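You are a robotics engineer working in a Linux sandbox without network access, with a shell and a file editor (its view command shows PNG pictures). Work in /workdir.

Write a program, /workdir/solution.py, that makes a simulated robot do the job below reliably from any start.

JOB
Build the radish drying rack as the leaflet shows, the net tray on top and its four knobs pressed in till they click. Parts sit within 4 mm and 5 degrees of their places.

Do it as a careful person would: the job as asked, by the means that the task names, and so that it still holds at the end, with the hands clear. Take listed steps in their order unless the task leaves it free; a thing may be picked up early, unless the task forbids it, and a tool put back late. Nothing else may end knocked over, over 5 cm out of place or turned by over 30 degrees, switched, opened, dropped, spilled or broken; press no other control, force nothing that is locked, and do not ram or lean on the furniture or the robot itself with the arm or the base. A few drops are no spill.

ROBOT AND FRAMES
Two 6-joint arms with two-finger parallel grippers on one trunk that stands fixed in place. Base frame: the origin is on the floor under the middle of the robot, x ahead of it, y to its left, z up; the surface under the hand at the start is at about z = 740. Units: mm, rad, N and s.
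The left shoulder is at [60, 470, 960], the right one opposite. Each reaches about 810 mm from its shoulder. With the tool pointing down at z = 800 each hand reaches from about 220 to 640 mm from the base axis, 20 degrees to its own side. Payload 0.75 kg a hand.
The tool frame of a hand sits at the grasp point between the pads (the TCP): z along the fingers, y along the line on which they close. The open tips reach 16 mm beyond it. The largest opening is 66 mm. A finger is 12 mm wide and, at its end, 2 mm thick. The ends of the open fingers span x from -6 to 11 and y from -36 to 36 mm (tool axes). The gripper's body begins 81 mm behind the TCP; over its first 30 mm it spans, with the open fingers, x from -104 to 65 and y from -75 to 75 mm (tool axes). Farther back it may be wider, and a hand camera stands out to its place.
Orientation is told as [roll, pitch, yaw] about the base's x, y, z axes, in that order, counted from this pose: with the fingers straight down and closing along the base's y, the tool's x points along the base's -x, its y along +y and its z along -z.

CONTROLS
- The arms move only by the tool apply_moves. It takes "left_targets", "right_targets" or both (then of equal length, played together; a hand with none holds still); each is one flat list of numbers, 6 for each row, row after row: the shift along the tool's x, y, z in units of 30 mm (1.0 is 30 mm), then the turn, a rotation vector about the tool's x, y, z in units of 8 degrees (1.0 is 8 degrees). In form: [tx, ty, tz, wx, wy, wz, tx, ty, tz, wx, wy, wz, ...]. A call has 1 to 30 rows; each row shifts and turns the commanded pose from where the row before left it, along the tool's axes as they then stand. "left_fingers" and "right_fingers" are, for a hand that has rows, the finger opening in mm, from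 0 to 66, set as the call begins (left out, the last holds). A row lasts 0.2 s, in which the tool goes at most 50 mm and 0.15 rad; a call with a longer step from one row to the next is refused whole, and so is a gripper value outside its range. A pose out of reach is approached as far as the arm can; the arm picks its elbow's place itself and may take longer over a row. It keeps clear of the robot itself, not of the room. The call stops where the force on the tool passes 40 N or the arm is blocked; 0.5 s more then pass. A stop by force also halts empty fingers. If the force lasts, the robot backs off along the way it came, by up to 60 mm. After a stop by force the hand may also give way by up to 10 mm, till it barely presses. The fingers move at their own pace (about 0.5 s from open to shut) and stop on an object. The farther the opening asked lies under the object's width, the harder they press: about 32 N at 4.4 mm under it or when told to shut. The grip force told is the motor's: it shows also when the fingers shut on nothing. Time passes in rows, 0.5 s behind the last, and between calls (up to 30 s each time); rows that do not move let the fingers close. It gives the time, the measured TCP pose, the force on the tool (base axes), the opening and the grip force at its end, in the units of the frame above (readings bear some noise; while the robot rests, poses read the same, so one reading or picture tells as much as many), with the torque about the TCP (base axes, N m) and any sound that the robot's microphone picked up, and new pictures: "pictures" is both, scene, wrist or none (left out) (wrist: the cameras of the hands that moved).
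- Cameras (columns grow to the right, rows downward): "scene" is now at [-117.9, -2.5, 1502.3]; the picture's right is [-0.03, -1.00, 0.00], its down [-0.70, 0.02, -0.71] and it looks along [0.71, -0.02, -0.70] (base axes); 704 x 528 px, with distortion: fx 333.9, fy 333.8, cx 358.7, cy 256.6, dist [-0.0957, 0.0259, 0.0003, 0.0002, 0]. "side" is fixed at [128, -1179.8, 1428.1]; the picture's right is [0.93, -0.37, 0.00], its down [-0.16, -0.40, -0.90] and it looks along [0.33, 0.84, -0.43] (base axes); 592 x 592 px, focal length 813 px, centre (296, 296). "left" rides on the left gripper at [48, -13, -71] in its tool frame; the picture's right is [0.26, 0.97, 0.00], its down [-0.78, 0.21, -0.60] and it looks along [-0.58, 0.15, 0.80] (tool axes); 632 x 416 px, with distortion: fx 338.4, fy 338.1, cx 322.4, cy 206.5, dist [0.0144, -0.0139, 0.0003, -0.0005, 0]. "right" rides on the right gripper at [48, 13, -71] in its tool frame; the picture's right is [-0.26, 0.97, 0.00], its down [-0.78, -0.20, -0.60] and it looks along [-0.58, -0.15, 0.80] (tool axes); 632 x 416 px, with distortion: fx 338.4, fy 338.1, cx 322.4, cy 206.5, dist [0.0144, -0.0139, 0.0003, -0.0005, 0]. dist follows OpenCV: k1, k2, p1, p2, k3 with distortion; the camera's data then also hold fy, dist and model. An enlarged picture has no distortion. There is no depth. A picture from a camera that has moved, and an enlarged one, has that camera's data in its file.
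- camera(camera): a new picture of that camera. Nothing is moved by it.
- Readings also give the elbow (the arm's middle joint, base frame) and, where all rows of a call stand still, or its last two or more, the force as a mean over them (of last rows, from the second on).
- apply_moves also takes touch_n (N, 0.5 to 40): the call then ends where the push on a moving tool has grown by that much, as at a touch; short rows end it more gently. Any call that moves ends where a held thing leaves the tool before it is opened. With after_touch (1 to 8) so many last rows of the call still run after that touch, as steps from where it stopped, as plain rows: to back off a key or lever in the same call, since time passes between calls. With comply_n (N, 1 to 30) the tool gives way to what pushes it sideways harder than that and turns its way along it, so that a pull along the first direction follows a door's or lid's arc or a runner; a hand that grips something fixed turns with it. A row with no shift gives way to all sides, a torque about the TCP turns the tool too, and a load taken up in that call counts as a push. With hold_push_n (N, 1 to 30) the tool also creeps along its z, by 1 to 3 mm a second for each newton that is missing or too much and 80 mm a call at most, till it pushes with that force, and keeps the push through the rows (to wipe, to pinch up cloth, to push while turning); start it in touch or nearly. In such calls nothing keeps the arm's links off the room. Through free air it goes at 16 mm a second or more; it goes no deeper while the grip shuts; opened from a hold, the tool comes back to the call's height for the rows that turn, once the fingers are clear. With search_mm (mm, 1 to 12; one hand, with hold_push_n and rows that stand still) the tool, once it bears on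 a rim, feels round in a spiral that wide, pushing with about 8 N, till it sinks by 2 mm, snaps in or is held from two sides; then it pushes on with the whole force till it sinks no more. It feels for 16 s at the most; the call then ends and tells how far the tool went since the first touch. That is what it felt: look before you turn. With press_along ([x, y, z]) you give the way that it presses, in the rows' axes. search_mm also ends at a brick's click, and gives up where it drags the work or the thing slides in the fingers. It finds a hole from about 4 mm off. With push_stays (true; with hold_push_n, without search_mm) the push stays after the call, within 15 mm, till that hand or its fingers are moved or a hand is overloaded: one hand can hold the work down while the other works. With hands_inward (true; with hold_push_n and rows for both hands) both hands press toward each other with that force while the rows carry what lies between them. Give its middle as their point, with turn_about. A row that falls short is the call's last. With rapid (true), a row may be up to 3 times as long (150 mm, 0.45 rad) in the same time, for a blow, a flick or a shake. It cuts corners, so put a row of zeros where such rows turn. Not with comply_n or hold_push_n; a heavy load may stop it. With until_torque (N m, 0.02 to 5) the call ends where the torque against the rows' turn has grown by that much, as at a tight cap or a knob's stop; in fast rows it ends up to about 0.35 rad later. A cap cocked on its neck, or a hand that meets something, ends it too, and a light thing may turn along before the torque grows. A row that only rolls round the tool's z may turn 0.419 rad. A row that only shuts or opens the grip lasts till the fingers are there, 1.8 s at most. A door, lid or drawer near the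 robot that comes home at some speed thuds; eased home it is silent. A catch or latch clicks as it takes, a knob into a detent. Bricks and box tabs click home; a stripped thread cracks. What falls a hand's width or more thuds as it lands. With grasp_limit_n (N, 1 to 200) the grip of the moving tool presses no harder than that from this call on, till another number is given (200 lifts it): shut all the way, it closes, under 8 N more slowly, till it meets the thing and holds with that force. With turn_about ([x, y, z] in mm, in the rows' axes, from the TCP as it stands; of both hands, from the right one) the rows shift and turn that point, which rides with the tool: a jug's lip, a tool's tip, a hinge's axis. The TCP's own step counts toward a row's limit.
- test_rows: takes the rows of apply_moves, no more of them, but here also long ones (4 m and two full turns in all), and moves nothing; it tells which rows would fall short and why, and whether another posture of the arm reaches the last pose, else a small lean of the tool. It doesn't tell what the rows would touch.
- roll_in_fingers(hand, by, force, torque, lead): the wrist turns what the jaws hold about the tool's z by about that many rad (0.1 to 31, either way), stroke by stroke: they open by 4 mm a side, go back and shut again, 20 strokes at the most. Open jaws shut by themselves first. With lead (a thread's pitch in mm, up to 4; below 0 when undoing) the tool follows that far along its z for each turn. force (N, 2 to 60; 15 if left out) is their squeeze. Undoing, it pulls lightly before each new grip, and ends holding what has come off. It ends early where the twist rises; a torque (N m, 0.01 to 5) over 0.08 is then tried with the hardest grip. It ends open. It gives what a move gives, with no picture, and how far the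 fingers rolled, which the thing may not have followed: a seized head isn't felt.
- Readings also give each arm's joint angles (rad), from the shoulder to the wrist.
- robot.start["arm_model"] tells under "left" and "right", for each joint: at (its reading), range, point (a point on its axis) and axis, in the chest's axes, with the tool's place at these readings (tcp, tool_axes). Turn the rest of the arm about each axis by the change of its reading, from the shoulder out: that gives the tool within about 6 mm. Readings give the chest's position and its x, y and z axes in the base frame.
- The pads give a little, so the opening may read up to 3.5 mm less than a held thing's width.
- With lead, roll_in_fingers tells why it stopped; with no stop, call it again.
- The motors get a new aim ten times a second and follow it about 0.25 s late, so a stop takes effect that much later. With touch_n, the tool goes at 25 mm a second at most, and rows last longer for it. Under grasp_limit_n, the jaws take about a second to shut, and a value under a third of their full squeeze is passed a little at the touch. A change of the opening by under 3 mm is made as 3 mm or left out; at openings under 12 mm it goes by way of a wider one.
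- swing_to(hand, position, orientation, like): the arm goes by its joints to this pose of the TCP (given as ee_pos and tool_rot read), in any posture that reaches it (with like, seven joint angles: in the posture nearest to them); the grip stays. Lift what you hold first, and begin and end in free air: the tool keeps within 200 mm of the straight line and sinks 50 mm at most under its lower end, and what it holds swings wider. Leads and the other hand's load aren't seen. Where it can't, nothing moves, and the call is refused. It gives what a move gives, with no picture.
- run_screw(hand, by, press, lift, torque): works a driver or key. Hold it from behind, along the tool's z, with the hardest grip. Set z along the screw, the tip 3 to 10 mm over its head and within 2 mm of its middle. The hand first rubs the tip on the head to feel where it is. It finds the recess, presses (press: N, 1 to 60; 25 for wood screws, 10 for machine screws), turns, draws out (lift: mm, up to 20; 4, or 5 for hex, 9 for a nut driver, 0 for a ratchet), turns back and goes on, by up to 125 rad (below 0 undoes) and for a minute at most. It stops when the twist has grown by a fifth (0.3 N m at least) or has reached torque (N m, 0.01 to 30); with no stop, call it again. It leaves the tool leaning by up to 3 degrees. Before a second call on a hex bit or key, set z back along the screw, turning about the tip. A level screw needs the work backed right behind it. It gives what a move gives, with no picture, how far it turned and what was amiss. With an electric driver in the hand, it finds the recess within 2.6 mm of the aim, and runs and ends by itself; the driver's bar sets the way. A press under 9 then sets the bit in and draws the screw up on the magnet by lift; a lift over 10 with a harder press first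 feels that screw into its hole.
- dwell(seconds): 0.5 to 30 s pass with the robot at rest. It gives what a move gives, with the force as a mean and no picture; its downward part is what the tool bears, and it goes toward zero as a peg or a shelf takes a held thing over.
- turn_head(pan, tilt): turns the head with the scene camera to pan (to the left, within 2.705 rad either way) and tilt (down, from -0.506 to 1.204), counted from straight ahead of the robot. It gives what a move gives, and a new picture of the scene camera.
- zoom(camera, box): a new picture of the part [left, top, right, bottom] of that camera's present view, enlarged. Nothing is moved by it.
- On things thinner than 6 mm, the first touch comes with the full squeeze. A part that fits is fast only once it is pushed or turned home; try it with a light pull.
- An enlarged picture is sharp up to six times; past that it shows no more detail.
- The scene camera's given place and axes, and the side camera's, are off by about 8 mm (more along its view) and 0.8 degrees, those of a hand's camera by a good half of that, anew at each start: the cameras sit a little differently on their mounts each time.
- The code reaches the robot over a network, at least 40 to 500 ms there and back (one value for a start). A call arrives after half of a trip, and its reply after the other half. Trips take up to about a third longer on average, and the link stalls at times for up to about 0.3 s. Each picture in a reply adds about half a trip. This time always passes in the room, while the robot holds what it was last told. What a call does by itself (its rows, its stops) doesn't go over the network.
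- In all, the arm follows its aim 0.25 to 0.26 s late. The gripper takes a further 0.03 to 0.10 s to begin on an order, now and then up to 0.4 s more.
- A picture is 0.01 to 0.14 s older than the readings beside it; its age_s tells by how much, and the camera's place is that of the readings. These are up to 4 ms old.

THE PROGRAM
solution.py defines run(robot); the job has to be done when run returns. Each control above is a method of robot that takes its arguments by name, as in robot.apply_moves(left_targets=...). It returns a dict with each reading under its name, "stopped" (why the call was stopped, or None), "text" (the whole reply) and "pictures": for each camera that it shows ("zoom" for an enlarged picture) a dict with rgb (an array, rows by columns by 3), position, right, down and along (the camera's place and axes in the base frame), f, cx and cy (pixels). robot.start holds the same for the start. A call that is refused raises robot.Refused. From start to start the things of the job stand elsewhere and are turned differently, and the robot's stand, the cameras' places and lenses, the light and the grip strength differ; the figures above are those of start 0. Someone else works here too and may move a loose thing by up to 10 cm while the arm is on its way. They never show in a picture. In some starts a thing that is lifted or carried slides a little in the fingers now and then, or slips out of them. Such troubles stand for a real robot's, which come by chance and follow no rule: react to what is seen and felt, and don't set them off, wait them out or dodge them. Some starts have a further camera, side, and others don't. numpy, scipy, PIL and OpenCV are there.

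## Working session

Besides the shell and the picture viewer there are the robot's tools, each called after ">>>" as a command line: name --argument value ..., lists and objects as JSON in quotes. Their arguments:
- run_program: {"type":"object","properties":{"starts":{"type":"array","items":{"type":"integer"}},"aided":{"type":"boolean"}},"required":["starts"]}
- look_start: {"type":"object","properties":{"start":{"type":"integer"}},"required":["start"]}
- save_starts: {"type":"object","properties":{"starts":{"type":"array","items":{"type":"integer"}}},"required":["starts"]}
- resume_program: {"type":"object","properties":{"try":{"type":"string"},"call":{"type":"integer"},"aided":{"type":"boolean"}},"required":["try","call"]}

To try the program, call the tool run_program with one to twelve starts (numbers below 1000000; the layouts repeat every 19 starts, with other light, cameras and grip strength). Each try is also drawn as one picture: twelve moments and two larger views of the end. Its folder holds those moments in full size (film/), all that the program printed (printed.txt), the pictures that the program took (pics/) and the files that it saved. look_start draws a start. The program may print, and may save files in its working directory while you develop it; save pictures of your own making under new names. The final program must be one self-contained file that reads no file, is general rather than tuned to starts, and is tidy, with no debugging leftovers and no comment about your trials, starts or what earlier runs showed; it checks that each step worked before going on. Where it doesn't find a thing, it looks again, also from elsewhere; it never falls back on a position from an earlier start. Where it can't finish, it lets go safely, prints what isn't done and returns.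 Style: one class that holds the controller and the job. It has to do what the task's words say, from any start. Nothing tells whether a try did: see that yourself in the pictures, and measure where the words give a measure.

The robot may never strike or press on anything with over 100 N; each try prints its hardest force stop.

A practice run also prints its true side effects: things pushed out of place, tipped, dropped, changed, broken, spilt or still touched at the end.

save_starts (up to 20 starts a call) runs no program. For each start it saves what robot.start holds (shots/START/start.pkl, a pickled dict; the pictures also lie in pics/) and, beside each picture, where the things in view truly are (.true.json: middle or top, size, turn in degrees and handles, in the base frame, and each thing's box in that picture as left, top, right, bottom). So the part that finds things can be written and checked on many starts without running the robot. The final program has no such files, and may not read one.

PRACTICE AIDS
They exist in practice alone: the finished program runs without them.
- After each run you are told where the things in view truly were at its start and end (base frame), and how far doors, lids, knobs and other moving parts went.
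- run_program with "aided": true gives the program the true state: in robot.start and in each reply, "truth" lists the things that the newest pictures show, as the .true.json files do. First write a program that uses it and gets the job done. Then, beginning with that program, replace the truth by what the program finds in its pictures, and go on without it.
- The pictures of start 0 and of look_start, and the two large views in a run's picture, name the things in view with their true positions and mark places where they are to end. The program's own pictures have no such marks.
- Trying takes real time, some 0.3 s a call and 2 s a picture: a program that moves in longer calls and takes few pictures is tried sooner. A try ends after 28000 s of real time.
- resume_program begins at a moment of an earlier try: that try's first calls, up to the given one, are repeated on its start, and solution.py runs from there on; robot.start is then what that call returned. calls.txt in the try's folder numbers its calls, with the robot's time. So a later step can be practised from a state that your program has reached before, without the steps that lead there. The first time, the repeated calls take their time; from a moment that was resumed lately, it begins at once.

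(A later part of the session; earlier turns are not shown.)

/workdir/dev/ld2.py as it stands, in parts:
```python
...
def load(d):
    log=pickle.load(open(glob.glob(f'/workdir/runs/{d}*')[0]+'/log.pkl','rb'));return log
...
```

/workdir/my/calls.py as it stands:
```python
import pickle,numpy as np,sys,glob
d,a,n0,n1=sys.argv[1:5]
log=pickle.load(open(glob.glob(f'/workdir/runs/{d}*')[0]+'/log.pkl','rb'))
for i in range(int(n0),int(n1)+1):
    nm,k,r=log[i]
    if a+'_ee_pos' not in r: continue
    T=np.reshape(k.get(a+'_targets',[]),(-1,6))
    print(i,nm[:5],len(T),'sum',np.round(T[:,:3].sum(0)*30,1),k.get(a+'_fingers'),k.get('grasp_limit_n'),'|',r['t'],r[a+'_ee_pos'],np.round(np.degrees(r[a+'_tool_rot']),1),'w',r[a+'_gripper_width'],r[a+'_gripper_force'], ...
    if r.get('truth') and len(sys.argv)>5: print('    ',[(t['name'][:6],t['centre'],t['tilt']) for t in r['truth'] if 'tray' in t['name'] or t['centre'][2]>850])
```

```bash
cd /workdir && cat dev/w.py | head -120; grep -n "LEAN\|MOVE\|release\|RELEASE" runs/074_start117/dbg.txt | head -60
```

```text
_fit=fit;LAST={}
def fit(views,things,free,wanted=None,search=True):
    g,l=_fit(views,things,free,wanted,search);LAST.update(views=views,groups=g,left=l);return g,l
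def _n(s): return f'[{len(s.robot.log)-1} {s.robot.t:.0f}s]'
def _pic(s,tag):
    for k,v in enumerate(LAST.get('views',[])):
        cv2.imwrite(f'fit_{len(s.robot.log)-1:04d}_{tag.replace(" ","_")}{k or ""}.jpg',draw(v,LAST['groups'],1.5 if v.size[0]<800 else 1)[...,::-1],[1,80])
def _r(v): return ' '.join(f'{x:.1f}' for x in v)
class X(RackBuilder):
    def advance(s):
        try: return super().advance()
        except Exception as e:
            tb=traceback.extract_tb(e.__traceback__)
            say(_n(s),'!!!',e,'<','<'.join(f.name for f in tb[::-1][:7]));s.errs=getattr(s,'errs',[])+[f'{len(s.robot.log)-1}:{e}'];raise
    def read(s,r):
        super().read(r)
        if r.get('heard') and hasattr(s.robot,'log'): say(_n(s),'HEARD',r['heard'])
    def survey(s):
        try: super().survey()
        finally:
            say(_n(s),'survey',str({k:s.missing(k) for k in COUNTS if s.missing(k)}),'; '.join(f'{t.kind} {place_of(t)[0]:.0f},{place_of(t)[1]:.0f},{place_of(t)[2]-740:.0f}' for t in s.things if t.parent is None),'built',len(family(s.things,of_kind(s.things,TRAYS[0])[0])) if s.things else 0)
    def calibrate_arm(s,arm,tray):
        super().calibrate_arm(arm,tray)
        res=[deg(untwist(inverse(modelled_pose(arm,q,arm.errors))@T)) for q,T,_ in arm.sightings]
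        say(_n(s),'calibrated',arm.name,len(res),'res',_r(np.abs(res).max(0)) if res else '','err',_r(np.degrees(arm.errors[:6])),'|',_r(deg(arm.errors[6:12])))
    def check_hold(s,arm,view):
        t=arm.held;h=t.T
        try: return super().check_hold(arm,view)
        finally:
            if not getattr(s,'_in',0): say(_n(s),'  hold',arm.name[0],_r(deg(untwist(t.T@inverse(h)))),f'a={agreement(LAST["groups"])[0]:.2f}/{agreement(LAST["groups"])[1]}');_pic(s,'hold')
            s._h=f' hold {_r(deg(untwist(t.T@inverse(h))))} a={agreement(LAST["groups"])[0]:.2f}/{agreement(LAST["groups"])[1]}'
    def look(s,arm,target,play=1.0):
        H=arm.hand.T;W=world(target) if target else None;s._h=''
        s._in=1
        try: return super().look(arm,target,play)
        finally:
            s._in=0
            g=LAST['groups'];rel=''
            if target:
                d=carry(inverse(arm.hand.T),place_of(target))-carry(inverse(H),W[:3,3])
                rel=f'{target.kind} rel {_r(arm.hand.T[:3,:3]@d)} moved {_r(place_of(target)-W[:3,3])} a={agreement(g,[target])[0]:.2f}/{agreement(g,[target])[1]} all={agreement(g)[0]:.2f}/{agreement(g)[1]}'
            say(_n(s),'  look',arm.name[0],rel,s._h);_pic(s,target.kind if target else 'hold')
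    def move(s,plan,seat,goal):
        if plan.cost<np.inf: say(_n(s),'MOVE',plan.thing.kind,_r(place_of(plan.thing)),'->',_r(world(frame(goal,seat))[:3,3]),plan.arm.name,f'cost {plan.cost:.1f} tilt-in-hand {angle_between(plan.hold[:3,2],-UP):.0f}')
        super().move(plan,seat,goal)
    def set_base(s,b):
        say(_n(s),'BASE',_r(place_of(b)),f'{np.degrees(bearing(b.T[:,0])):.0f}')
        try: super().set_base(b)
        finally: say(_n(s),'  site',_r(s.site[:3,3]),f'{np.degrees(bearing(s.site[:,0])):.0f}','got',_r(place_of(b)),f'{np.degrees(bearing(world(b)[:,0])):.0f}')
    def put_back(s,arm):
        say(_n(s),'PUT BACK',arm.held.kind);super().put_back(arm)
    def lift(s,arm,point,by):
        n=len(s.robot.log);p=carry(arm.hand.T,point);super().lift(arm,point,by)
        say(_n(s),f'    lift n={len(s.robot.log)-n}',_r(carry(arm.hand.T,point)-p),'F',_r(arm.force))
    def set_fingers(s,arm,o):
        super().set_fingers(arm,o)
        if not o: say(_n(s),'  grip',f'{arm.width:.1f}')
    def settle(s,arm,point,goal,*a):
        n=len(s.robot.log);r=super().settle(arm,point,goal,*a)
        say(_n(s),f'    settle z={goal[2]-740:.1f} n={len(s.robot.log)-n} off',_r(carry(arm.hand.T,point)-goal),'F',_r(arm.force));return r
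    def glide(s,arm,point,goal,heights,slant):
        n=len(s.robot.log);e0=carry(arm.hand.T,point)-goal;r=super().glide(arm,point,goal,heights,slant)
        say(_n(s),f'    glide n={len(s.robot.log)-n} from',_r(e0),'to',_r(r),'F',_r(arm.force));return r
    def truly(s,thing):
        if not s.robot.truth: return ''
        p=carry(world(thing),(29 if thing.kind=='post' else 4 if thing.kind=='knob' else 16)*UP)
        c=[t for t in s.robot.truth if thing.kind in t['name']]
        if not c: return ''
        t=min(c,key=lambda t:np.linalg.norm(t['centre']-p))
        return f"t{t['tilt']} z{t['centre'][2]:.0f} sway "+''.join(str(min(9,u['tilt'])) for u in s.robot.truth if 'post' in u['name'] and u is not t and np.linalg.norm(u['centre'][:2]-s.site[:2,3])<140 and u['centre'][2]>795)
    def bear(s,arm,f):
        p=place_of(arm.hand);a=s.truly(arm.held);super().bear(arm,f)
        say(_n(s),'    bear',arm.held.kind,'went',_r(place_of(arm.hand)-p),'F',_r(arm.force),a,'->',s.truly(arm.held))
    def stroke(s,arm,socket):
        s._p=place_of(arm.hand);r=super().stroke(arm,socket)
        say(_n(s),'    STROKE',r,'F',_r(arm.force));return r
    def see_lean(s,arm,socket):
        r=super().see_lean(arm,socket);g=LAST['groups']
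        say(_n(s),f'    LEAN {r:.1f} true',s.truly(arm.held),'went',_r(place_of(arm.hand)-s._p),f'level {grip_on(arm.held)[2]:.0f} a={agreement(g,[arm.held])[0]:.2f} all={agreement(g)[0]:.2f}');_pic(s,'lean');return r
    def see_neighbours(s,arm,view,thing):
        P=[t.T for t in s.things];super().see_neighbours(arm,view,thing)
        for t,T in zip(s.things,P):
            if t.T is not T: say(_n(s),'    neighbour',t.kind,_r(deg(untwist(inverse(T)@t.T))))
    def seize(s,arm,thing,hold):
        r=super().seize(arm,thing,hold)
        if not r: say(_n(s),'  NO ROOM')
        return r
    def calibrate_camera(s,arm,views):
        super().calibrate_camera(arm,views);say(_n(s),'  mount',_r(arm.camera.T[:3,3]-MOUNTS[arm.name][:3]))
    def square_up(s,arm,T,tol):
        n=len(s.robot.log);super().square_up(arm,T,tol)
        say(_n(s),f'    square n={len(s.robot.log)-n} off',_r(np.degrees(rotation_vector(T[:3,:3]@arm.hand.T[:3,:3].T))))
    def lower(s,arm,seat,goal,lean):
        r=super().lower(arm,seat,goal,lean);say(_n(s),'  lower',bool(r),_r(deg(untwist(inverse(world(frame(goal,seat)))@world(arm.held)))));return r
    def leave(s,arm,seat,goal):
        t=arm.held;super().leave(arm,seat,goal)
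        if seat: say(_n(s),'  left','OK' if t.parent is seat else 'NOT SEATED',_r(carry(inverse(world(seat)),place_of(t))),f'tilt {angle_between(world(t)[:3,2],world(seat)[:3,2]):.1f}')
    def press(s,k):
        say(_n(s),'PRESS',_r(place_of(k)),f'z0={k.T[2,3]:.1f}')
        try: super().press(k)
        finally: say(_n(s),'  pressed',f'F {max(r[a.name+"_ft_force"][2] for _,_,r in s.robot.log[-9:] if "t" in r and "left_ft_force" in r for a in s.arms):.1f}')
def run(robot):
    rb=Log(robot);x=X(rb);t0=time.process_time()
    try: x.work()
    except Exception: say(traceback.format_exc());print(traceback.format_exc())
    finally:
        print(f'{len(rb.log)} calls {rb.t:.0f}s cpu {time.process_time()-t0:.0f}',*getattr(x,'errs',[]),sep=' | ')
        for _,_,r in rb.log[1:]:
            for p in r.get('pictures',{}).values(): p['rgb']=cv2.imencode('.png',p['rgb'])[1]
        rb.save()
def _see_prop(s,arm,view,post):
    p=place_of(post);RackBuilder.see_prop(s,arm,view,post)
    say(_n(s),'    prop',f'pitch {np.degrees(np.arcsin(post.T[2,2])):.0f}',_r(place_of(post)-p))
X.see_prop=_see_prop
19:[48 162s] MOVE knob 514.5 -48.4 751.6 -> 390.0 -240.0 751.6 right cost 2.8 tilt-in-hand 102
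40:[97 319s] MOVE post 377.0 269.0 756.0 -> 625.5 94.7 772.0 left cost 1.9 tilt-in-hand 34
74:[163 421s]     LEAN 0.6 true t2 z801 sway  went 3.6 -2.1 -12.2 level 41 a=0.41 all=0.61
79:[166 426s] MOVE post 424.1 261.3 756.0 -> 410.4 148.2 772.0 left cost 1.0 tilt-in-hand 10
95:[200 473s]     LEAN 0.4 true t0 z801 sway 0 went 1.9 -1.6 -17.8 level 35 a=0.57 all=0.79
100:[203 478s] MOVE post 473.3 -128.0 756.0 -> 591.3 -36.6 772.0 right cost 1.7 tilt-in-hand 34
116:[240 542s]     LEAN 0.2 true t0 z801 sway 00 went 1.9 1.3 -14.5 level 40 a=0.73 all=0.84
121:[243 546s] MOVE post 521.0 -129.4 756.0 -> 378.0 16.0 772.0 right cost 0.9 tilt-in-hand 18
137:[280 596s]     LEAN 0.5 true t0 z801 sway 000 went 1.4 2.7 -16.0 level 37 a=0.55 all=0.78
143:[289 610s] MOVE slatted tray 547.1 475.9 740.0 -> 502.4 55.4 830.0 left cost 1.3 tilt-in-hand 12
163:[331 682s] MOVE post 471.6 251.1 756.0 -> 625.8 94.6 862.0 left cost 2.4 tilt-in-hand 34
179:[363 740s]     LEAN 1.4 true t0 z891 sway 0000 went 0.8 -0.5 -17.2 level 38 a=0.54 all=0.68
180:[365 743s]     LEAN 0.3 true t0 z891 sway 0000 went -0.6 0.1 -27.7 level 28 a=0.52 all=0.68
187:[373 756s] MOVE post 518.5 242.7 756.0 -> 633.8 91.3 862.0 left cost 2.4 tilt-in-hand 42
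212:[426 844s]     LEAN 0.4 true t0 z891 sway 0000 went -0.2 0.1 -14.2 level 38 a=0.53 all=0.61
217:[429 849s] MOVE post 569.8 -131.5 756.0 -> 421.9 153.7 862.1 right cost 3.8 tilt-in-hand 50
233:[466 914s]     LEAN 0.7 true t0 z891 sway 00000 went 1.9 2.3 -18.6 level 35 a=0.67 all=0.70
238:[469 918s] MOVE post 617.5 -132.5 756.0 -> 595.3 -38.7 861.9 right cost 1.6 tilt-in-hand 34
254:[503 967s]     LEAN 0.6 true t0 z891 sway 000000 went 0.4 0.7 -11.8 level 45 a=0.66 all=0.78
```

```bash
cd /workdir && python my/calls.py 074_start117 left 350 370 t 2>&1 | cut -c1-330; python my/calls.py 074_start117 right 350 370 2>&1 | cut -c1-230
```

```text
350 apply 1 sum [ 1.2 -0.2  2. ] None None | 723.2 [619.4, 80.5, 930.7] [  0.6 -35.  -31.4] w 18.1 2.7 F [0.7, -1.2, 1.0] None None
     [('drip t', [499.0, 46.0, 756.0], 0), ('slatte', [500.0, 45.0, 846.0], 0), ('net tr', [492.0, -373.0, 756.0], 0), ('bamboo', [622.0, 84.0, 909.0], 0)]
351 apply 1 sum [0.9 0.2 1.4] None None | 724.2 [619.4, 80.5, 928.8] [  0.6 -35.  -31.5] w 18.1 3.5 F [3.1, -2.4, 0.7] None None
     [('drip t', [499.0, 46.0, 756.0], 0), ('slatte', [500.0, 45.0, 846.0], 0), ('net tr', [492.0, -373.0, 756.0], 0), ('bamboo', [622.0, 84.0, 907.0], 0)]
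352 apply 1 sum [0. 0. 0.] None None | 725.2 [619.4, 80.5, 928.7] [  0.6 -35.  -31.5] w 18.1 3.0 F [2.4, -3.1, -0.2] None None
     [('drip t', [499.0, 46.0, 756.0], 0), ('slatte', [500.0, 45.0, 846.0], 0), ('net tr', [492.0, -373.0, 756.0], 0), ('bamboo', [622.0, 84.0, 907.0], 0)]
353 apply 1 sum [ 1.9 -0.1  3.1] None None | 726.8 [619.8, 80.2, 926.8] [  0.6 -35.3 -31.5] w 18.1 2.9 F [2.6, -1.5, 0.5] None None
     [('drip t', [499.0, 46.0, 756.0], 0), ('slatte', [500.0, 45.0, 846.0], 0), ('net tr', [492.0, -373.0, 756.0], 0), ('bamboo', [623.0, 83.0, 905.0], 0)]
354 apply 1 sum [0.3 0.5 0.2] None None | 727.8 [620.0, 80.1, 925.9] [  0.6 -35.3 -31.5] w 18.1 2.7 F [1.4, -2.0, 0.2] None None
     [('drip t', [499.0, 46.0, 756.0], 0), ('slatte', [500.0, 45.0, 846.0], 0), ('net tr', [492.0, -373.0, 756.0], 0), ('bamboo', [623.0, 83.0, 904.0], 0)]
355 apply 1 sum [ 1.  -0.2  1. ] None None | 728.8 [619.3, 80.4, 923.4] [  0.6 -35.2 -31.5] w 18.1 3.2 F [4.2, -2.3, 1.0] None None
     [('drip t', [499.0, 46.0, 756.0], 0), ('slatte', [500.0, 45.0, 846.0], 0), ('net tr', [492.0, -373.0, 756.0], 0), ('bamboo', [622.0, 83.0, 902.0], 0)]
356 apply 1 sum [1.4 0.4 2.3] None None | 729.8 [620.0, 80.7, 920.4] [  0.6 -35.2 -31.5] w 18.1 3.4 F [2.1, -2.5, 0.6] None None
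     [('drip t', [499.0, 46.0, 756.0], 0), ('slatte', [499.0, 45.0, 846.0], 0), ('net tr', [492.0, -373.0, 756.0], 0), ('bamboo', [622.0, 84.0, 899.0], 1)]
357 apply 1 sum [ 0.3 -0.1  0.4] None None | 730.8 [620.0, 80.7, 920.2] [  0.6 -35.2 -31.6] w 18.1 3.0 F [3.3, -2.2, 0.8] None None
     [('drip t', [499.0, 46.0, 756.0], 0), ('slatte', [499.0, 45.0, 846.0], 0), ('net tr', [492.0, -373.0, 756.0], 0), ('bamboo', [622.0, 84.0, 899.0], 1)]
358 apply 1 sum [ 1.3 -0.4  1.9] None None | 731.8 [620.1, 80.7, 920.3] [  0.6 -35.3 -31.5] w 18.1 2.8 F [-0.9, 1.4, 0.0] None None
     [('drip t', [499.0, 46.0, 756.0], 0), ('slatte', [499.0, 45.0, 846.0], 0), ('net tr', [492.0, -373.0, 756.0], 0), ('bamboo', [623.0, 84.0, 899.0], 1)]
359 apply 1 sum [0. 0. 0.] None None | 732.8 [620.2, 80.7, 920.3] [  0.6 -35.3 -31.5] w 18.1 2.6 F [-0.9, 1.3, 0.8] None None
     [('drip t', [499.0, 46.0, 756.0], 0), ('slatte', [499.0, 45.0, 846.0], 0), ('net tr', [492.0, -373.0, 756.0], 0), ('bamboo', [623.0, 84.0, 899.0], 1)]
360 apply 1 sum [3.  0.2 3.7] None None | 734.6 [621.5, 80.3, 919.4] [  0.3 -35.8 -31.4] w 18.2 2.4 F [0.7, -1.2, 0.9] None None
     [('drip t', [499.0, 46.0, 756.0], 0), ('slatte', [500.0, 45.0, 846.0], 0), ('net tr', [492.0, -373.0, 756.0], 0), ('bamboo', [624.0, 83.0, 898.0], 1)]
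361 apply 1 sum [3.8 0.  4.5] None None | 735.5 [620.6, 80.6, 912.0] [  0.3 -35.7 -31.5] w 18.3 2.7 F [2.8, -2.1, 2.6] None None
     [('drip t', [499.0, 46.0, 756.0], 0), ('slatte', [500.0, 45.0, 846.0], 0), ('net tr', [492.0, -373.0, 756.0], 0), ('bamboo', [623.0, 84.0, 891.0], 0)]
362 apply 11 sum [ 8.9 -1.2 12.1] None None | 738.6 [621.7, 80.2, 905.0] [  0.3 -36.3 -31.6] w 18.4 2.8 F [2.5, -1.1, 3.2] None None
     [('drip t', [499.0, 46.0, 756.0], 0), ('slatte', [500.0, 45.0, 846.0], 0), ('net tr', [492.0, -373.0, 756.0], 0), ('bamboo', [624.0, 83.0, 891.0], 0)]
363 apply 1 sum [0. 0. 0.] None None | 739.6 [621.2, 80.4, 902.8] [  0.3 -36.2 -31.5] w 18.2 2.8 F [0.5, 0.0, 2.5] None None
     [('drip t', [499.0, 46.0, 756.0], 0), ('slatte', [500.0, 45.0, 846.0], 0), ('net tr', [492.0, -373.0, 756.0], 0), ('bamboo', [624.0, 83.0, 891.0], 0)]
364 apply 5 sum [ 4.3 -1.1  4.3] None None | 742.2 [620.1, 81.1, 892.5] [  0.5 -36.3 -31.7] w 18.2 2.1 F [3.1, -1.3, 2.7] None None
     [('drip t', [499.0, 46.0, 756.0], 0), ('slatte', [500.0, 46.0, 846.0], 0), ('net tr', [492.0, -373.0, 756.0], 0), ('bamboo', [623.0, 84.0, 891.0], 0)]
365 apply 1 sum [0. 0. 0.] None None | 743.2 [620.1, 81.1, 892.4] [  0.5 -36.3 -31.7] w 18.2 2.0 F [3.7, -1.9, 2.9] None None
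     [('drip t', [499.0, 46.0, 756.0], 0), ('slatte', [499.0, 46.0, 846.0], 0), ('net tr', [492.0, -373.0, 756.0], 0), ('bamboo', [623.0, 84.0, 891.0], 0)]
366 apply 2 sum [0. 0. 0.] 38.19300682359662 None | 745.0 [618.7, 82.3, 892.5] [  0.5 -35.7 -31.2] w 38.2 0.1 F [-4.6, 2.8, 0.0] None None
     [('drip t', [503.0, 47.0, 756.0], 0), ('slatte', [503.0, 47.0, 846.0], 0), ('net tr', [492.0, -373.0, 756.0], 0), ('bamboo', [630.0, 80.0, 892.0], 2)]
367 apply 5 sum [-17.   -0.3 -64.2] None None | 746.8 [600.0, 92.7, 939.5] [  0.7 -34.6 -31.3] w 38.2 0.0 F [4.9, -3.6, 0.0] None thud
     [('drip t', [506.0, 47.0, 756.0], 0), ('slatte', [506.0, 47.0, 846.0], 0), ('net tr', [492.0, -373.0, 756.0], 0)]
368 apply 1 sum [0. 0. 0.] None None | 747.8 [599.0, 92.6, 938.7] [  0.7 -34.5 -31.3] w 38.2 0.0 F [4.9, -2.7, -1.3] None None
     [('drip t', [506.0, 47.0, 756.0], 0), ('slatte', [506.0, 47.0, 846.0], 0), ('net tr', [492.0, -373.0, 756.0], 0)]
369 apply 29 sum [ 271.1  582.  -191.8] None None | 754.9 [331.4, 636.7, 1058.9] [-0.7 -1.7 30.3] w 38.2 0.1 F [3.3, 2.0, -0.3] None None
     [('drip t', [506.0, 47.0, 756.0], 0), ('slatte', [506.0, 47.0, 846.0], 0), ('net tr', [492.0, -373.0, 756.0], 0)]
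370 turn_ 0 sum [0. 0. 0.] None None | 756.2 [331.2, 636.6, 1058.9] [-0.7 -1.7 30.3] w 38.2 0.1 F [1.8, 1.2, 1.0] None None
     [('drip t', [506.0, 47.0, 756.0], 0), ('slatte', [506.0, 47.0, 846.0], 0), ('net tr', [492.0, -373.0, 756.0], 0)]
350 apply 0 sum [0. 0. 0.] None None | 723.2 [314.8, -647.2, 1058.4] [ -1.3  -2.5 -36.1] w 37.7 0.0 F [0.1, 0.9, 1.2] None None
351 apply 0 sum [0. 0. 0.] None None | 724.2 [314.8, -647.2, 1058.4] [ -1.3  -2.5 -36.1] w 37.7 0.1 F [0.5, -0.5, -0.2] None None
352 apply 0 sum [0. 0. 0.] None None | 725.2 [314.8, -647.2, 1058.4] [ -1.3  -2.5 -36.1] w 37.7 0.0 F [-0.1, -0.2, 0.5] None None
353 apply 0 sum [0. 0. 0.] None None | 726.8 [314.8, -647.2, 1058.5] [ -1.3  -2.5 -36.1] w 37.7 0.1 F [0.4, -0.1, -0.2] None None
354 apply 0 sum [0. 0. 0.] None None | 727.8 [314.8, -647.2, 1058.5] [ -1.3  -2.5 -36.1] w 37.7 0.1 F [-0.5, 0.2, -0.4] None None
355 apply 0 sum [0. 0. 0.] None None | 728.8 [314.8, -647.2, 1058.5] [ -1.3  -2.5 -36.1] w 37.7 0.1 F [0.1, -0.2, -0.3] None None
356 apply 0 sum [0. 0. 0.] None None | 729.8 [314.8, -647.2, 1058.5] [ -1.3  -2.5 -36.1] w 37.7 0.0 F [-0.1, -0.2, -0.1] None None
357 apply 0 sum [0. 0. 0.] None None | 730.8 [314.8, -647.2, 1058.5] [ -1.3  -2.5 -36.1] w 37.7 0.1 F [-0.8, -0.6, 0.2] None None
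358 apply 0 sum [0. 0. 0.] None None | 731.8 [314.8, -647.2, 1058.5] [ -1.3  -2.5 -36.1] w 37.7 0.1 F [-0.2, -1.1, -0.8] None None
359 apply 0 sum [0. 0. 0.] None None | 732.8 [314.8, -647.2, 1058.5] [ -1.3  -2.5 -36.1] w 37.7 0.1 F [-0.1, -0.1, 0.3] None None
360 apply 0 sum [0. 0. 0.] None None | 734.6 [314.8, -647.2, 1058.5] [ -1.3  -2.5 -36.1] w 37.7 0.1 F [0.1, 0.7, -0.2] None None
361 apply 0 sum [0. 0. 0.] None None | 735.5 [314.8, -647.2, 1058.5] [ -1.3  -2.5 -36.1] w 37.7 0.0 F [-0.7, 0.1, -0.6] None None
362 apply 0 sum [0. 0. 0.] None None | 738.6 [314.8, -647.2, 1058.5] [ -1.3  -2.5 -36.1] w 37.7 0.0 F [0.2, 0.3, 0.4] None None
363 apply 0 sum [0. 0. 0.] None None | 739.6 [314.8, -647.2, 1058.5] [ -1.3  -2.5 -36.1] w 37.7 0.0 F [-0.3, -0.3, 0.8] None None
364 apply 0 sum [0. 0. 0.] None None | 742.2 [314.8, -647.2, 1058.5] [ -1.3  -2.5 -36.1] w 37.7 0.1 F [0.0, 0.5, 0.6] None None
365 apply 0 sum [0. 0. 0.] None None | 743.2 [314.8, -647.2, 1058.5] [ -1.3  -2.5 -36.1] w 37.7 0.1 F [0.5, 0.2, 0.4] None None
366 apply 0 sum [0. 0. 0.] None None | 745.0 [314.8, -647.2, 1058.5] [ -1.3  -2.5 -36.1] w 37.7 0.0 F [0.4, -0.7, -0.5] None None
367 apply 0 sum [0. 0. 0.] None None | 746.8 [314.8, -647.2, 1058.5] [ -1.3  -2.5 -36.1] w 37.7 0.1 F [0.2, -0.4, 0.1] None thud
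368 apply 0 sum [0. 0. 0.] None None | 747.8 [314.8, -647.2, 1058.5] [ -1.3  -2.5 -36.1] w 37.7 0.1 F [-0.8, 0.0, 0.5] None None
369 apply 0 sum [0. 0. 0.] None None | 754.9 [314.8, -647.2, 1058.5] [ -1.3  -2.5 -36.1] w 37.7 0.1 F [-0.1, -0.1, 0.8] None None
370 turn_ 0 sum [0. 0. 0.] None None | 756.2 [314.8, -647.2, 1058.5] [ -1.3  -2.5 -36.1] w 37.7 0.2 F [-0.3, 0.6, 0.0] None None
```

```bash
cd /workdir && cat > my/a6.py <<'EOF'
import glob,re,pickle,numpy as np
R=[]
for f in sorted(glob.glob('runs/06[6-9]*/dbg.txt')+glob.glob('runs/07*/dbg.txt')):
    try: log=pickle.load(open(f.replace('dbg.txt','log.pkl'),'rb'))
    except Exception as e: continue
    last=None
    for l in open(f):
        m=re.search(r'MOVE (\w+).* -> \S+ \S+ (\S+) (\w+) .*tilt-in-hand (\d+)',l)
        if m: arm,tilt=m[3],int(m[4]);last=None
        m=re.search(r'\[(\d+) .*LEAN (\S+) true.*level (\d+)',l)
        if m: last=(int(m[1]),float(m[2]),int(m[3]))
        if 'STROKE True' in l and last:
            n,lean,level=last
            a,b=log[n][2],log[n+1][2]
            dF=np.subtract(b[arm+'_ft_force'],a[arm+'_ft_force']);dp=np.subtract(b[arm+'_ee_pos'],a[arm+'_ee_pos'])
            sh=None
            if a.get('truth') and b.get('truth'):
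                A=[t['centre'] for t in a['truth'] if 'drip' in t['name']];B=[t['centre'] for t in b['truth'] if 'drip' in t['name']]
                if A and B: sh=np.linalg.norm(np.subtract(A[0],B[0]))
            thud=any('thud' in str(log[k][2].get('heard')) for k in range(n+1,min(n+4,len(log))))
            R.append((tilt,level,lean,np.linalg.norm(dF),np.linalg.norm(dp),sh,thud,f.split('/')[1],n))
pickle.dump(R,open('my/rel.pkl','wb'))
print(len(R))
for r in sorted(R):
    if r[1]<=33 or r[4]>1.0 or r[6]: print(r[:3],'dF %.1f dp %.1f'%r[3:5],None if r[5] is None else round(r[5],1),*r[6:])
EOF
python my/a6.py
```

```text
336
(10, 31, 0.4) dF 2.8 dp 0.3 0.0 False 071_start110 334
(10, 34, 0.3) dF 2.2 dp 2.2 0.0 False 070_start100 318
(10, 34, 0.4) dF 2.5 dp 2.1 0.0 False 071_start111 151
(10, 34, 0.4) dF 2.7 dp 2.4 0.0 False 071_start108 210
(10, 35, 0.1) dF 1.9 dp 2.2 0.0 False 071_start106 267
(10, 35, 0.1) dF 2.6 dp 2.1 0.0 False 071_start108 242
(10, 35, 0.3) dF 2.3 dp 3.0 0.0 False 074_start128 255
(10, 35, 0.3) dF 3.4 dp 2.1 0.0 False 072_start89 251
(10, 35, 0.4) dF 3.4 dp 1.1 0.0 False 074_start117 200
(10, 35, 0.5) dF 1.9 dp 2.8 0.0 False 072_start92 261
(10, 35, 0.6) dF 2.0 dp 2.3 0.0 False 071_start106 232
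(10, 35, 0.6) dF 4.5 dp 1.8 0.0 False 074_start127 227
(10, 35, 0.9) dF 2.1 dp 2.9 0.0 False 072_start92 178
(10, 36, 0.3) dF 2.5 dp 3.4 0.0 False 074_start125 293
(10, 36, 0.3) dF 2.8 dp 1.8 0.0 False 072_start89 290
(10, 36, 0.3) dF 2.9 dp 3.4 0.0 False 072_start119 191
(10, 36, 0.5) dF 2.2 dp 2.2 0.0 False 072_start119 243
(10, 36, 0.6) dF 2.9 dp 4.1 0.0 False 071_start109 218
(10, 37, 0.7) dF 2.0 dp 2.6 0.0 False 072_start117 232
(10, 38, 0.5) dF 3.7 dp 2.9 0.0 False 074_start127 192
(10, 40, 0.4) dF 3.8 dp 2.9 0.0 False 074_start128 219
(18, 27, 0.8) dF 1.8 dp 3.2 0.0 False 072_start118 143
(18, 28, 0.5) dF 1.9 dp 2.8 0.0 False 071_start110 594
(18, 28, 0.9) dF 2.1 dp 3.8 0.0 False 072_start119 319
(18, 29, 0.1) dF 1.9 dp 3.4 0.0 False 074_start121 455
(18, 30, 0.3) dF 3.9 dp 3.5 0.0 False 074_start123 471
(18, 30, 0.7) dF 3.4 dp 3.2 0.0 False 071_start112 191
(18, 32, 0.4) dF 2.0 dp 3.2 0.0 False 074_start115 235
(18, 32, 0.4) dF 2.9 dp 0.5 0.0 False 070_start94 172
(18, 32, 0.5) dF 0.8 dp 0.5 0.0 False 072_start115 259
(18, 33, 0.1) dF 1.6 dp 1.5 0.0 False 070_start94 206
(18, 33, 0.1) dF 1.8 dp 3.8 0.0 False 074_start115 506
(18, 33, 0.1) dF 2.7 dp 0.9 0.0 False 072_start121 292
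(18, 33, 0.2) dF 7.0 dp 4.9 0.0 False 072_start45 373
(18, 33, 0.3) dF 1.7 dp 3.4 0.0 False 071_start110 557
(18, 33, 0.3) dF 1.8 dp 1.3 0.0 False 072_start96 257
(18, 33, 0.3) dF 2.0 dp 0.8 0.0 False 070_start96 295
(18, 33, 0.5) dF 2.2 dp 2.1 0.0 False 070_start94 446
(18, 33, 0.5) dF 3.4 dp 3.8 0.0 False 070_start94 538
(18, 33, 0.6) dF 2.2 dp 2.6 0.0 False 072_start113 291
(18, 33, 0.6) dF 3.1 dp 2.7 0.0 False 074_start122 127
(18, 33, 0.7) dF 1.1 dp 2.7 0.0 False 072_start45 183
(18, 33, 0.7) dF 2.1 dp 1.8 0.0 False 071_start114 219
(18, 33, 0.8) dF 3.5 dp 1.6 0.0 False 070_start99 201
(18, 34, 0.0) dF 2.6 dp 3.8 0.0 False 071_start114 468
(18, 34, 0.1) dF 1.5 dp 2.4 0.0 False 071_start104 263
(18, 34, 0.1) dF 1.6 dp 3.5 0.0 False 072_start121 408
(18, 34, 0.1) dF 2.3 dp 1.3 0.0 False 074_start45 289
(18, 34, 0.3) dF 1.9 dp 1.5 0.0 False 071_start105 234
(18, 34, 0.3) dF 2.3 dp 2.0 0.0 False 070_start94 240
(18, 34, 0.3) dF 2.9 dp 2.5 0.0 False 070_start100 286
(18, 34, 0.4) dF 3.1 dp 1.7 0.0 False 072_start92 399
(18, 34, 0.5) dF 1.2 dp 1.9 0.0 False 074_start121 174
(18, 34, 0.5) dF 1.4 dp 1.3 0.0 False 071_start111 259
(18, 34, 0.5) dF 1.8 dp 1.8 0.0 False 074_start127 331
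(18, 34, 0.5) dF 2.0 dp 1.3 0.0 False 071_start104 193
(18, 34, 0.5) dF 2.3 dp 2.8 0.0 False 071_start105 458
(18, 34, 0.5) dF 2.4 dp 1.7 0.0 False 072_start116 269
(18, 34, 0.5) dF 3.6 dp 4.5 0.0 False 070_start96 262
(18, 34, 0.5) dF 4.0 dp 1.1 0.0 False 071_start104 159
(18, 34, 0.6) dF 2.2 dp 2.9 0.0 False 072_start118 220
(18, 34, 0.6) dF 3.2 dp 3.4 0.0 False 071_start104 227
(18, 34, 0.6) dF 3.8 dp 2.3 0.0 False 074_start118 465
(18, 34, 0.7) dF 1.0 dp 3.0 0.0 False 074_start124 216
(18, 34, 0.7) dF 4.5 dp 1.1 0.0 False 074_start127 295
(18, 34, 0.8) dF 2.9 dp 3.5 0.0 False 072_start89 375
(18, 34, 0.8) dF 3.2 dp 4.6 0.0 False 072_start92 587
(18, 35, 0.0) dF 2.8 dp 3.6 0.0 False 072_start92 515
(18, 35, 0.1) dF 1.6 dp 3.0 0.0 False 070_start102 469
(18, 35, 0.1) dF 2.1 dp 3.1 0.0 False 071_start114 252
(18, 35, 0.1) dF 2.6 dp 1.4 0.0 False 074_start121 381
(18, 35, 0.1) dF 3.4 dp 1.5 0.0 False 072_start89 489
(18, 35, 0.2) dF 2.2 dp 2.4 0.0 False 071_start108 444
(18, 35, 0.2) dF 2.2 dp 2.3 0.0 False 074_start123 505
(18, 35, 0.2) dF 2.3 dp 3.0 0.0 False 074_start45 487
(18, 35, 0.2) dF 2.4 dp 6.8 0.0 False 074_start118 283
(18, 35, 0.2) dF 2.4 dp 1.5 0.0 False 071_start111 225
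(18, 35, 0.2) dF 2.6 dp 4.6 0.0 False 072_start119 454
(18, 35, 0.2) dF 3.0 dp 2.4 0.0 False 071_start103 381
(18, 35, 0.3) dF 1.9 dp 1.2 0.0 False 072_start120 186
(18, 35, 0.3) dF 2.6 dp 1.9 0.0 False 074_start45 133
(18, 35, 0.3) dF 2.7 dp 2.2 0.0 False 074_start121 491
(18, 35, 0.3) dF 2.8 dp 2.8 0.0 False 071_start111 411
(18, 35, 0.4) dF 0.4 dp 1.7 0.0 False 072_start113 188
(18, 35, 0.4) dF 2.2 dp 2.3 0.0 False 071_start108 407
(18, 35, 0.4) dF 2.4 dp 2.2 0.0 False 071_start103 162
(18, 35, 0.4) dF 2.5 dp 3.7 0.0 False 074_start128 448
(18, 35, 0.4) dF 2.5 dp 2.1 0.0 False 074_start127 460
(18, 35, 0.4) dF 3.5 dp 2.1 0.0 False 070_start102 267
(18, 35, 0.4) dF 3.8 dp 4.0 0.0 False 074_start122 227
(18, 35, 0.5) dF 1.7 dp 3.4 0.0 False 074_start125 478
(18, 35, 0.6) dF 1.7 dp 4.3 0.0 False 071_start105 164
(18, 35, 0.6) dF 1.7 dp 2.7 0.0 False 071_start101 275
(18, 35, 0.6) dF 1.9 dp 1.8 0.0 False 074_start115 310
(18, 35, 0.6) dF 2.0 dp 2.2 0.0 False 071_start105 197
(18, 35, 0.6) dF 2.0 dp 2.7 0.0 False 072_start115 686
(18, 35, 0.7) dF 1.8 dp 1.9 0.0 False 074_start121 299
(18, 35, 0.7) dF 2.4 dp 1.5 0.0 False 072_start45 283
(18, 35, 0.8) dF 2.1 dp 2.8 0.0 False 070_start100 501
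(18, 35, 0.8) dF 2.3 dp 2.3 0.0 False 070_start99 285
(18, 35, 0.8) dF 2.4 dp 1.2 0.0 False 074_start123 179
(18, 35, 0.8) dF 2.7 dp 3.1 0.0 False 072_start119 524
(18, 35, 0.8) dF 3.0 dp 2.0 0.0 False 074_start123 215
(18, 35, 0.9) dF 1.2 dp 1.6 0.0 False 072_start113 152
(18, 35, 0.9) dF 2.4 dp 3.7 0.0 False 072_start96 221
(18, 35, 1.0) dF 5.0 dp 5.1 0.0 False 072_start113 239
(18, 36, 0.1) dF 1.5 dp 2.4 0.0 False 071_start103 348
(18, 36, 0.1) dF 1.8 dp 1.9 0.0 False 072_start116 197
(18, 36, 0.1) dF 2.1 dp 3.8 0.0 False 074_start122 328
(18, 36, 0.1) dF 2.4 dp 2.3 0.0 False 070_start94 275
(18, 36, 0.1) dF 2.6 dp 1.9 0.0 False 074_start118 219
(18, 36, 0.1) dF 3.8 dp 1.7 0.0 False 074_start125 513
(18, 36, 0.2) dF 1.2 dp 3.3 0.0 False 074_start123 308
(18, 36, 0.2) dF 1.6 dp 1.8 0.0 False 072_start121 212
(18, 36, 0.2) dF 1.8 dp 3.1 0.0 False 071_start107 402
(18, 36, 0.2) dF 2.0 dp 2.9 0.0 False 074_start125 255
(18, 36, 0.2) dF 2.5 dp 5.3 0.0 False 071_start104 470
(18, 36, 0.2) dF 2.5 dp 2.5 0.0 False 074_start124 272
(18, 36, 0.2) dF 2.9 dp 3.7 0.0 False 071_start111 377
(18, 36, 0.2) dF 2.9 dp 2.4 0.0 False 074_start123 436
(18, 36, 0.2) dF 3.4 dp 1.0 0.0 False 071_start112 262
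(18, 36, 0.2) dF 3.5 dp 1.8 0.0 False 074_start115 273
(18, 36, 0.2) dF 3.9 dp 3.1 0.0 False 071_start104 397
(18, 36, 0.2) dF 4.5 dp 3.9 0.0 False 071_start104 360
(18, 36, 0.3) dF 2.6 dp 3.7 0.0 False 072_start117 590
(18, 36, 0.3) dF 3.1 dp 2.8 0.0 False 074_start126 196
(18, 36, 0.3) dF 3.1 dp 3.3 0.0 False 071_start109 510
(18, 36, 0.3) dF 3.2 dp 3.3 0.0 False 074_start125 440
(18, 36, 0.3) dF 3.3 dp 3.7 0.0 False 070_start102 393
(18, 36, 0.4) dF 2.2 dp 3.5 0.0 False 074_start128 486
(18, 36, 0.4) dF 2.3 dp 2.0 0.0 False 074_start124 179
(18, 36, 0.4) dF 2.7 dp 3.8 0.0 False 072_start120 224
(18, 36, 0.4) dF 2.9 dp 3.3 0.0 False 070_start97 289
(18, 36, 0.4) dF 3.1 dp 2.9 0.0 False 074_start118 323
(18, 36, 0.4) dF 3.4 dp 2.8 0.0 False 074_start45 454
(18, 36, 0.5) dF 0.8 dp 1.9 0.0 False 070_start100 388
(18, 36, 0.5) dF 2.2 dp 2.2 0.0 False 072_start120 261
(18, 36, 0.5) dF 2.4 dp 2.2 0.0 False 072_start117 306
(18, 36, 0.5) dF 3.0 dp 4.8 0.0 False 072_start45 480
(18, 36, 0.5) dF 3.4 dp 3.9 0.0 False 070_start94 383
(18, 36, 0.6) dF 1.4 dp 2.5 0.0 False 070_start97 219
(18, 36, 0.6) dF 2.7 dp 3.3 0.0 False 074_start121 417
(18, 36, 0.6) dF 3.1 dp 2.4 0.0 False 071_start114 324
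(18, 36, 0.6) dF 5.6 dp 6.1 0.0 False 072_start120 151
(18, 36, 0.7) dF 1.8 dp 2.6 0.0 False 072_start113 471
(18, 36, 0.8) dF 1.5 dp 1.0 0.0 False 072_start121 176
(18, 36, 0.8) dF 2.9 dp 2.0 0.0 False 071_start106 457
(18, 36, 0.8) dF 3.2 dp 5.2 0.0 False 072_start116 234
(18, 36, 0.8) dF 3.5 dp 3.7 0.0 False 074_start121 140
(18, 36, 0.9) dF 3.0 dp 3.0 0.0 False 070_start99 163
(18, 36, 1.0) dF 2.4 dp 1.3 0.0 False 072_start89 339
(18, 37, 0.1) dF 1.8 dp 2.1 0.0 False 072_start116 430
(18, 37, 0.1) dF 2.1 dp 2.0 0.0 False 070_start96 465
(18, 37, 0.1) dF 2.8 dp 2.6 0.0 False 071_start110 256
(18, 37, 0.1) dF 3.0 dp 4.1 0.0 False 072_start118 430
(18, 37, 0.1) dF 4.0 dp 6.4 0.0 False 072_start45 219
(18, 37, 0.1) dF 4.3 dp 6.0 0.0 False 070_start100 542
(18, 37, 0.2) dF 1.5 dp 1.4 0.0 False 072_start115 369
(18, 37, 0.2) dF 2.1 dp 3.0 0.0 False 071_start109 323
(18, 37, 0.2) dF 2.2 dp 2.2 0.0 False 071_start104 439
(18, 37, 0.2) dF 3.0 dp 6.2 0.0 False 074_start45 381
(18, 37, 0.2) dF 3.3 dp 3.1 0.0 False 074_start128 559
(18, 37, 0.2) dF 3.8 dp 5.7 0.0 False 072_start118 394
(18, 37, 0.2) dF 5.0 dp 5.9 0.0 False 074_start118 499
(18, 37, 0.2) dF 5.7 dp 5.5 0.0 False 070_start102 358
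(18, 37, 0.2) dF 6.7 dp 6.6 0.0 False 072_start120 346
(18, 37, 0.3) dF 1.0 dp 1.9 0.0 False 074_start126 286
(18, 37, 0.3) dF 1.8 dp 3.7 0.0 False 072_start96 452
(18, 37, 0.3) dF 2.5 dp 3.1 0.0 False 072_start116 464
(18, 37, 0.3) dF 2.6 dp 3.1 0.0 False 072_start118 257
(18, 37, 0.3) dF 2.8 dp 3.1 0.0 False 071_start109 436
(18, 37, 0.3) dF 2.9 dp 3.5 0.0 False 071_start106 384
(18, 37, 0.3) dF 4.6 dp 3.7 0.0 False 071_start112 415
(18, 37, 0.4) dF 1.6 dp 3.6 0.0 False 072_start92 481
(18, 37, 0.4) dF 1.8 dp 5.2 0.0 False 071_start112 226
(18, 37, 0.4) dF 2.2 dp 3.3 0.0 False 074_start121 225
(18, 37, 0.4) dF 2.5 dp 3.3 0.0 False 070_start99 405
(18, 37, 0.4) dF 2.9 dp 3.8 0.0 False 070_start97 445
(18, 37, 0.5) dF 1.4 dp 1.7 0.0 False 071_start101 419
(18, 37, 0.5) dF 1.6 dp 4.2 0.0 False 072_start121 141
(18, 37, 0.5) dF 1.7 dp 1.2 0.0 False 072_start45 147
(18, 37, 0.5) dF 2.0 dp 2.6 0.0 False 072_start119 278
(18, 37, 0.5) dF 3.3 dp 6.1 0.0 False 074_start117 280
(18, 37, 0.5) dF 3.5 dp 2.3 0.0 False 074_start124 310
(18, 37, 0.5) dF 3.6 dp 1.8 0.0 False 071_start103 128
(18, 37, 0.6) dF 3.1 dp 4.3 0.0 False 072_start45 409
(18, 37, 0.6) dF 3.3 dp 5.0 0.0 False 074_start122 93
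(18, 37, 0.6) dF 3.5 dp 2.6 0.0 False 071_start105 267
(18, 37, 0.6) dF 3.7 dp 3.4 0.0 False 071_start101 240
(18, 37, 0.6) dF 4.2 dp 2.7 0.0 False 070_start100 577
(18, 37, 0.6) dF 4.4 dp 3.1 0.0 False 074_start45 418
(18, 37, 0.7) dF 2.0 dp 3.4 0.0 False 074_start122 365
(18, 37, 0.7) dF 3.4 dp 3.6 0.0 False 071_start108 276
(18, 37, 0.8) dF 3.0 dp 3.6 0.0 False 074_start123 397
(18, 37, 0.9) dF 2.5 dp 3.2 0.0 False 072_start96 188
(18, 37, 0.9) dF 7.2 dp 1.7 0.0 False 074_start115 196
(18, 37, 1.0) dF 1.9 dp 2.9 0.0 False 070_start102 119
(18, 38, 0.1) dF 2.9 dp 3.2 0.0 False 072_start89 454
(18, 38, 0.2) dF 2.9 dp 3.2 0.0 False 072_start113 507
(18, 38, 0.2) dF 4.4 dp 2.7 0.0 False 071_start106 420
(18, 38, 0.2) dF 6.3 dp 1.4 0.0 False 070_start102 187
(18, 38, 0.3) dF 2.2 dp 3.2 0.0 False 070_start97 483
(18, 38, 0.3) dF 2.8 dp 3.7 0.0 False 071_start109 404
(18, 38, 0.3) dF 2.8 dp 4.3 0.0 False 070_start100 467
(18, 38, 0.3) dF 4.3 dp 8.0 0.0 False 074_start123 255
(18, 38, 0.4) dF 1.8 dp 2.2 0.0 False 071_start101 160
(18, 38, 0.4) dF 2.5 dp 1.0 0.0 False 070_start97 255
(18, 38, 0.4) dF 2.8 dp 3.9 0.0 False 071_start114 431
(18, 38, 0.4) dF 3.2 dp 4.4 0.0 False 072_start119 419
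(18, 38, 0.6) dF 2.8 dp 5.4 0.0 False 074_start118 427
(18, 38, 0.6) dF 3.6 dp 2.5 0.0 False 072_start118 179
(18, 38, 0.6) dF 4.9 dp 5.6 0.0 False 074_start45 220
(18, 38, 0.8) dF 1.7 dp 3.1 0.0 False 070_start96 190
(18, 38, 0.8) dF 1.8 dp 2.6 0.0 False 071_start108 324
(18, 38, 0.8) dF 4.3 dp 5.1 0.0 False 072_start119 490
(18, 38, 0.9) dF 2.1 dp 4.9 0.0 False 070_start97 156
(18, 39, 0.4) dF 0.9 dp 3.5 0.0 False 072_start121 447
(18, 39, 0.5) dF 2.1 dp 2.6 0.0 False 074_start118 165
(18, 39, 0.5) dF 3.3 dp 2.3 0.0 False 074_start124 520
(18, 39, 0.7) dF 3.5 dp 1.7 0.0 False 072_start115 314
(18, 39, 0.9) dF 3.4 dp 3.7 0.0 False 074_start128 331
(18, 39, 1.0) dF 1.9 dp 3.9 0.0 False 070_start99 367
(18, 40, 0.2) dF 1.8 dp 1.2 0.0 False 072_start45 444
(18, 40, 0.2) dF 2.7 dp 4.6 0.0 False 071_start105 353
(18, 40, 0.3) dF 1.8 dp 3.9 0.0 False 072_start121 372
(18, 40, 0.6) dF 1.5 dp 3.1 0.0 False 074_start127 424
(18, 40, 0.7) dF 2.8 dp 2.2 0.0 False 071_start101 194
(18, 40, 0.9) dF 2.6 dp 1.9 0.0 False 070_start99 235
(18, 41, 0.2) dF 2.3 dp 1.5 0.0 False 070_start100 354
(18, 41, 0.5) dF 4.2 dp 3.0 0.0 False 074_start128 294
(18, 42, 0.9) dF 2.1 dp 3.0 0.0 False 074_start124 485
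(18, 44, 0.9) dF 3.2 dp 4.2 0.0 False 074_start122 165
(23, 34, 0.3) dF 2.0 dp 2.8 0.0 False 074_start126 423
(26, 19, 1.0) dF 6.7 dp 0.5 0.0 False 071_start106 160
(26, 25, 1.0) dF 3.1 dp 3.8 0.0 False 071_start114 288
(26, 28, 0.8) dF 2.1 dp 1.9 0.0 False 072_start115 723
(26, 31, 1.0) dF 3.4 dp 6.3 0.0 False 071_start110 169
(26, 32, 0.3) dF 4.1 dp 0.6 0.0 False 074_start126 457
(26, 33, 0.3) dF 4.7 dp 1.4 0.0 False 070_start99 466
(26, 34, 0.1) dF 1.4 dp 2.0 0.0 False 074_start115 542
(26, 35, 0.1) dF 2.9 dp 3.2 0.0 False 074_start126 530
(26, 35, 0.2) dF 1.6 dp 1.6 0.0 False 072_start116 146
(26, 35, 0.2) dF 2.4 dp 3.1 0.0 False 071_start112 380
(26, 35, 0.3) dF 2.1 dp 3.2 0.0 False 074_start124 446
(26, 35, 0.6) dF 2.7 dp 2.1 0.0 False 072_start115 614
(26, 36, 0.2) dF 2.4 dp 2.6 0.0 False 072_start96 506
(26, 36, 0.2) dF 2.9 dp 2.9 0.0 False 070_start96 514
(26, 36, 0.2) dF 3.3 dp 2.1 0.0 False 071_start112 449
(26, 36, 0.2) dF 3.9 dp 4.5 0.0 False 071_start101 387
(26, 36, 0.4) dF 3.6 dp 3.1 0.0 False 071_start105 386
(26, 36, 0.8) dF 2.8 dp 3.5 0.0 False 071_start107 152
(26, 37, 0.0) dF 3.7 dp 4.2 0.0 False 071_start111 498
(26, 37, 0.1) dF 1.7 dp 2.9 0.0 False 072_start121 481
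(26, 37, 0.1) dF 2.5 dp 5.1 0.0 False 074_start124 409
(26, 37, 0.3) dF 2.2 dp 2.8 0.0 False 072_start96 413
(26, 37, 0.4) dF 1.9 dp 3.1 0.0 False 072_start120 383
(26, 37, 0.4) dF 1.9 dp 3.4 0.0 False 072_start115 648
(26, 37, 0.4) dF 2.0 dp 3.9 0.0 False 071_start103 453
(26, 37, 0.4) dF 2.1 dp 3.2 0.0 False 070_start96 426
(26, 38, 0.1) dF 2.3 dp 2.5 0.0 False 070_start102 435
(26, 38, 0.2) dF 2.8 dp 2.5 0.0 False 071_start107 486
(26, 38, 0.2) dF 4.4 dp 4.2 0.0 False 072_start120 421
(26, 38, 0.2) dF 4.7 dp 4.6 0.0 False 074_start125 187
(26, 38, 0.4) dF 2.7 dp 5.6 0.0 False 071_start112 346
(26, 38, 0.4) dF 3.6 dp 3.9 0.0 False 070_start96 391
(26, 38, 0.5) dF 6.3 dp 8.5 0.0 False 074_start125 407
(26, 38, 0.7) dF 2.8 dp 4.4 0.0 False 074_start115 470
(26, 38, 1.0) dF 3.7 dp 4.5 0.0 False 074_start128 524
(26, 39, 0.1) dF 2.9 dp 3.5 0.0 False 072_start118 483
(26, 39, 0.3) dF 2.6 dp 1.2 0.0 False 071_start110 471
(26, 39, 0.3) dF 2.8 dp 4.8 0.0 False 071_start107 366
(26, 39, 0.4) dF 2.2 dp 4.2 0.0 False 071_start101 354
(26, 39, 0.5) dF 3.2 dp 4.5 0.0 False 072_start96 377
(26, 39, 0.6) dF 2.0 dp 3.4 0.0 False 074_start126 158
(26, 40, 0.2) dF 4.1 dp 5.1 0.0 False 071_start111 460
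(26, 40, 0.5) dF 1.8 dp 4.8 0.0 False 071_start103 213
(26, 40, 0.8) dF 2.4 dp 2.8 0.0 False 071_start110 206
(26, 41, 0.1) dF 1.1 dp 3.6 0.0 False 074_start122 400
(26, 41, 0.7) dF 1.9 dp 5.2 0.0 False 074_start115 433
(26, 42, 0.6) dF 2.5 dp 4.1 0.0 False 072_start92 312
(26, 43, 0.2) dF 2.0 dp 3.7 0.0 False 071_start109 474
(34, 23, 0.3) dF 4.4 dp 3.4 0.0 False 072_start120 504
(34, 28, 0.3) dF 10.0 dp 1.8 4.1 True 074_start117 365
(34, 30, 1.0) dF 2.1 dp 4.0 0.0 False 072_start92 550
(34, 31, 0.4) dF 3.2 dp 3.3 0.0 False 074_start118 540
(34, 34, 0.3) dF 9.1 dp 2.6 0.0 False 072_start117 551
(34, 35, 0.3) dF 2.0 dp 2.6 0.0 False 071_start114 555
(34, 36, 0.3) dF 2.6 dp 3.1 0.0 False 070_start99 512
(34, 36, 0.4) dF 2.6 dp 3.3 0.0 False 071_start101 456
(34, 36, 0.5) dF 1.2 dp 3.2 0.0 False 072_start113 542
(34, 36, 0.7) dF 2.2 dp 3.7 0.0 False 072_start117 463
(34, 37, 0.2) dF 2.7 dp 2.0 0.0 False 071_start114 505
(34, 37, 0.2) dF 3.4 dp 3.0 0.0 False 074_start122 436
(34, 37, 0.3) dF 3.1 dp 3.5 0.0 False 074_start127 551
(34, 37, 0.4) dF 2.3 dp 2.8 0.0 False 070_start97 369
(34, 37, 0.5) dF 2.9 dp 2.8 0.0 False 072_start89 630
(34, 38, 0.2) dF 3.0 dp 4.2 0.0 False 071_start108 522
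(34, 38, 0.3) dF 3.1 dp 2.5 0.0 False 070_start94 572
(34, 38, 0.7) dF 1.9 dp 5.1 0.0 False 071_start110 506
(34, 40, 0.2) dF 2.8 dp 4.5 0.0 False 074_start117 240
(34, 40, 0.4) dF 2.6 dp 6.4 0.0 False 071_start107 227
(34, 40, 0.8) dF 1.7 dp 2.9 0.0 False 072_start116 358
(34, 40, 0.8) dF 2.3 dp 4.8 0.0 False 071_start106 349
(34, 41, 0.6) dF 2.0 dp 2.8 0.0 False 074_start117 163
(34, 42, 1.0) dF 2.6 dp 2.7 0.0 False 072_start117 268
(34, 45, 0.6) dF 3.2 dp 3.9 0.0 False 074_start117 503
(35, 36, 1.0) dF 2.5 dp 3.5 0.0 False 072_start117 170
(42, 37, 0.2) dF 1.6 dp 2.4 0.0 False 072_start116 394
(42, 38, 0.4) dF 1.4 dp 2.9 0.0 False 074_start117 426
(42, 38, 0.5) dF 3.2 dp 4.8 0.0 False 070_start97 406
(42, 39, 0.2) dF 3.1 dp 4.5 0.0 False 071_start107 450
(42, 39, 0.4) dF 2.1 dp 4.3 0.0 False 071_start108 485
(42, 39, 0.6) dF 1.7 dp 1.4 0.0 False 074_start126 495
(42, 41, 0.1) dF 1.8 dp 4.0 0.0 False 072_start117 497
(50, 35, 0.7) dF 2.8 dp 1.5 0.0 False 074_start117 466
(90, 28, 0.6) dF 2.2 dp 0.1 0.0 False 073_start118 131
```

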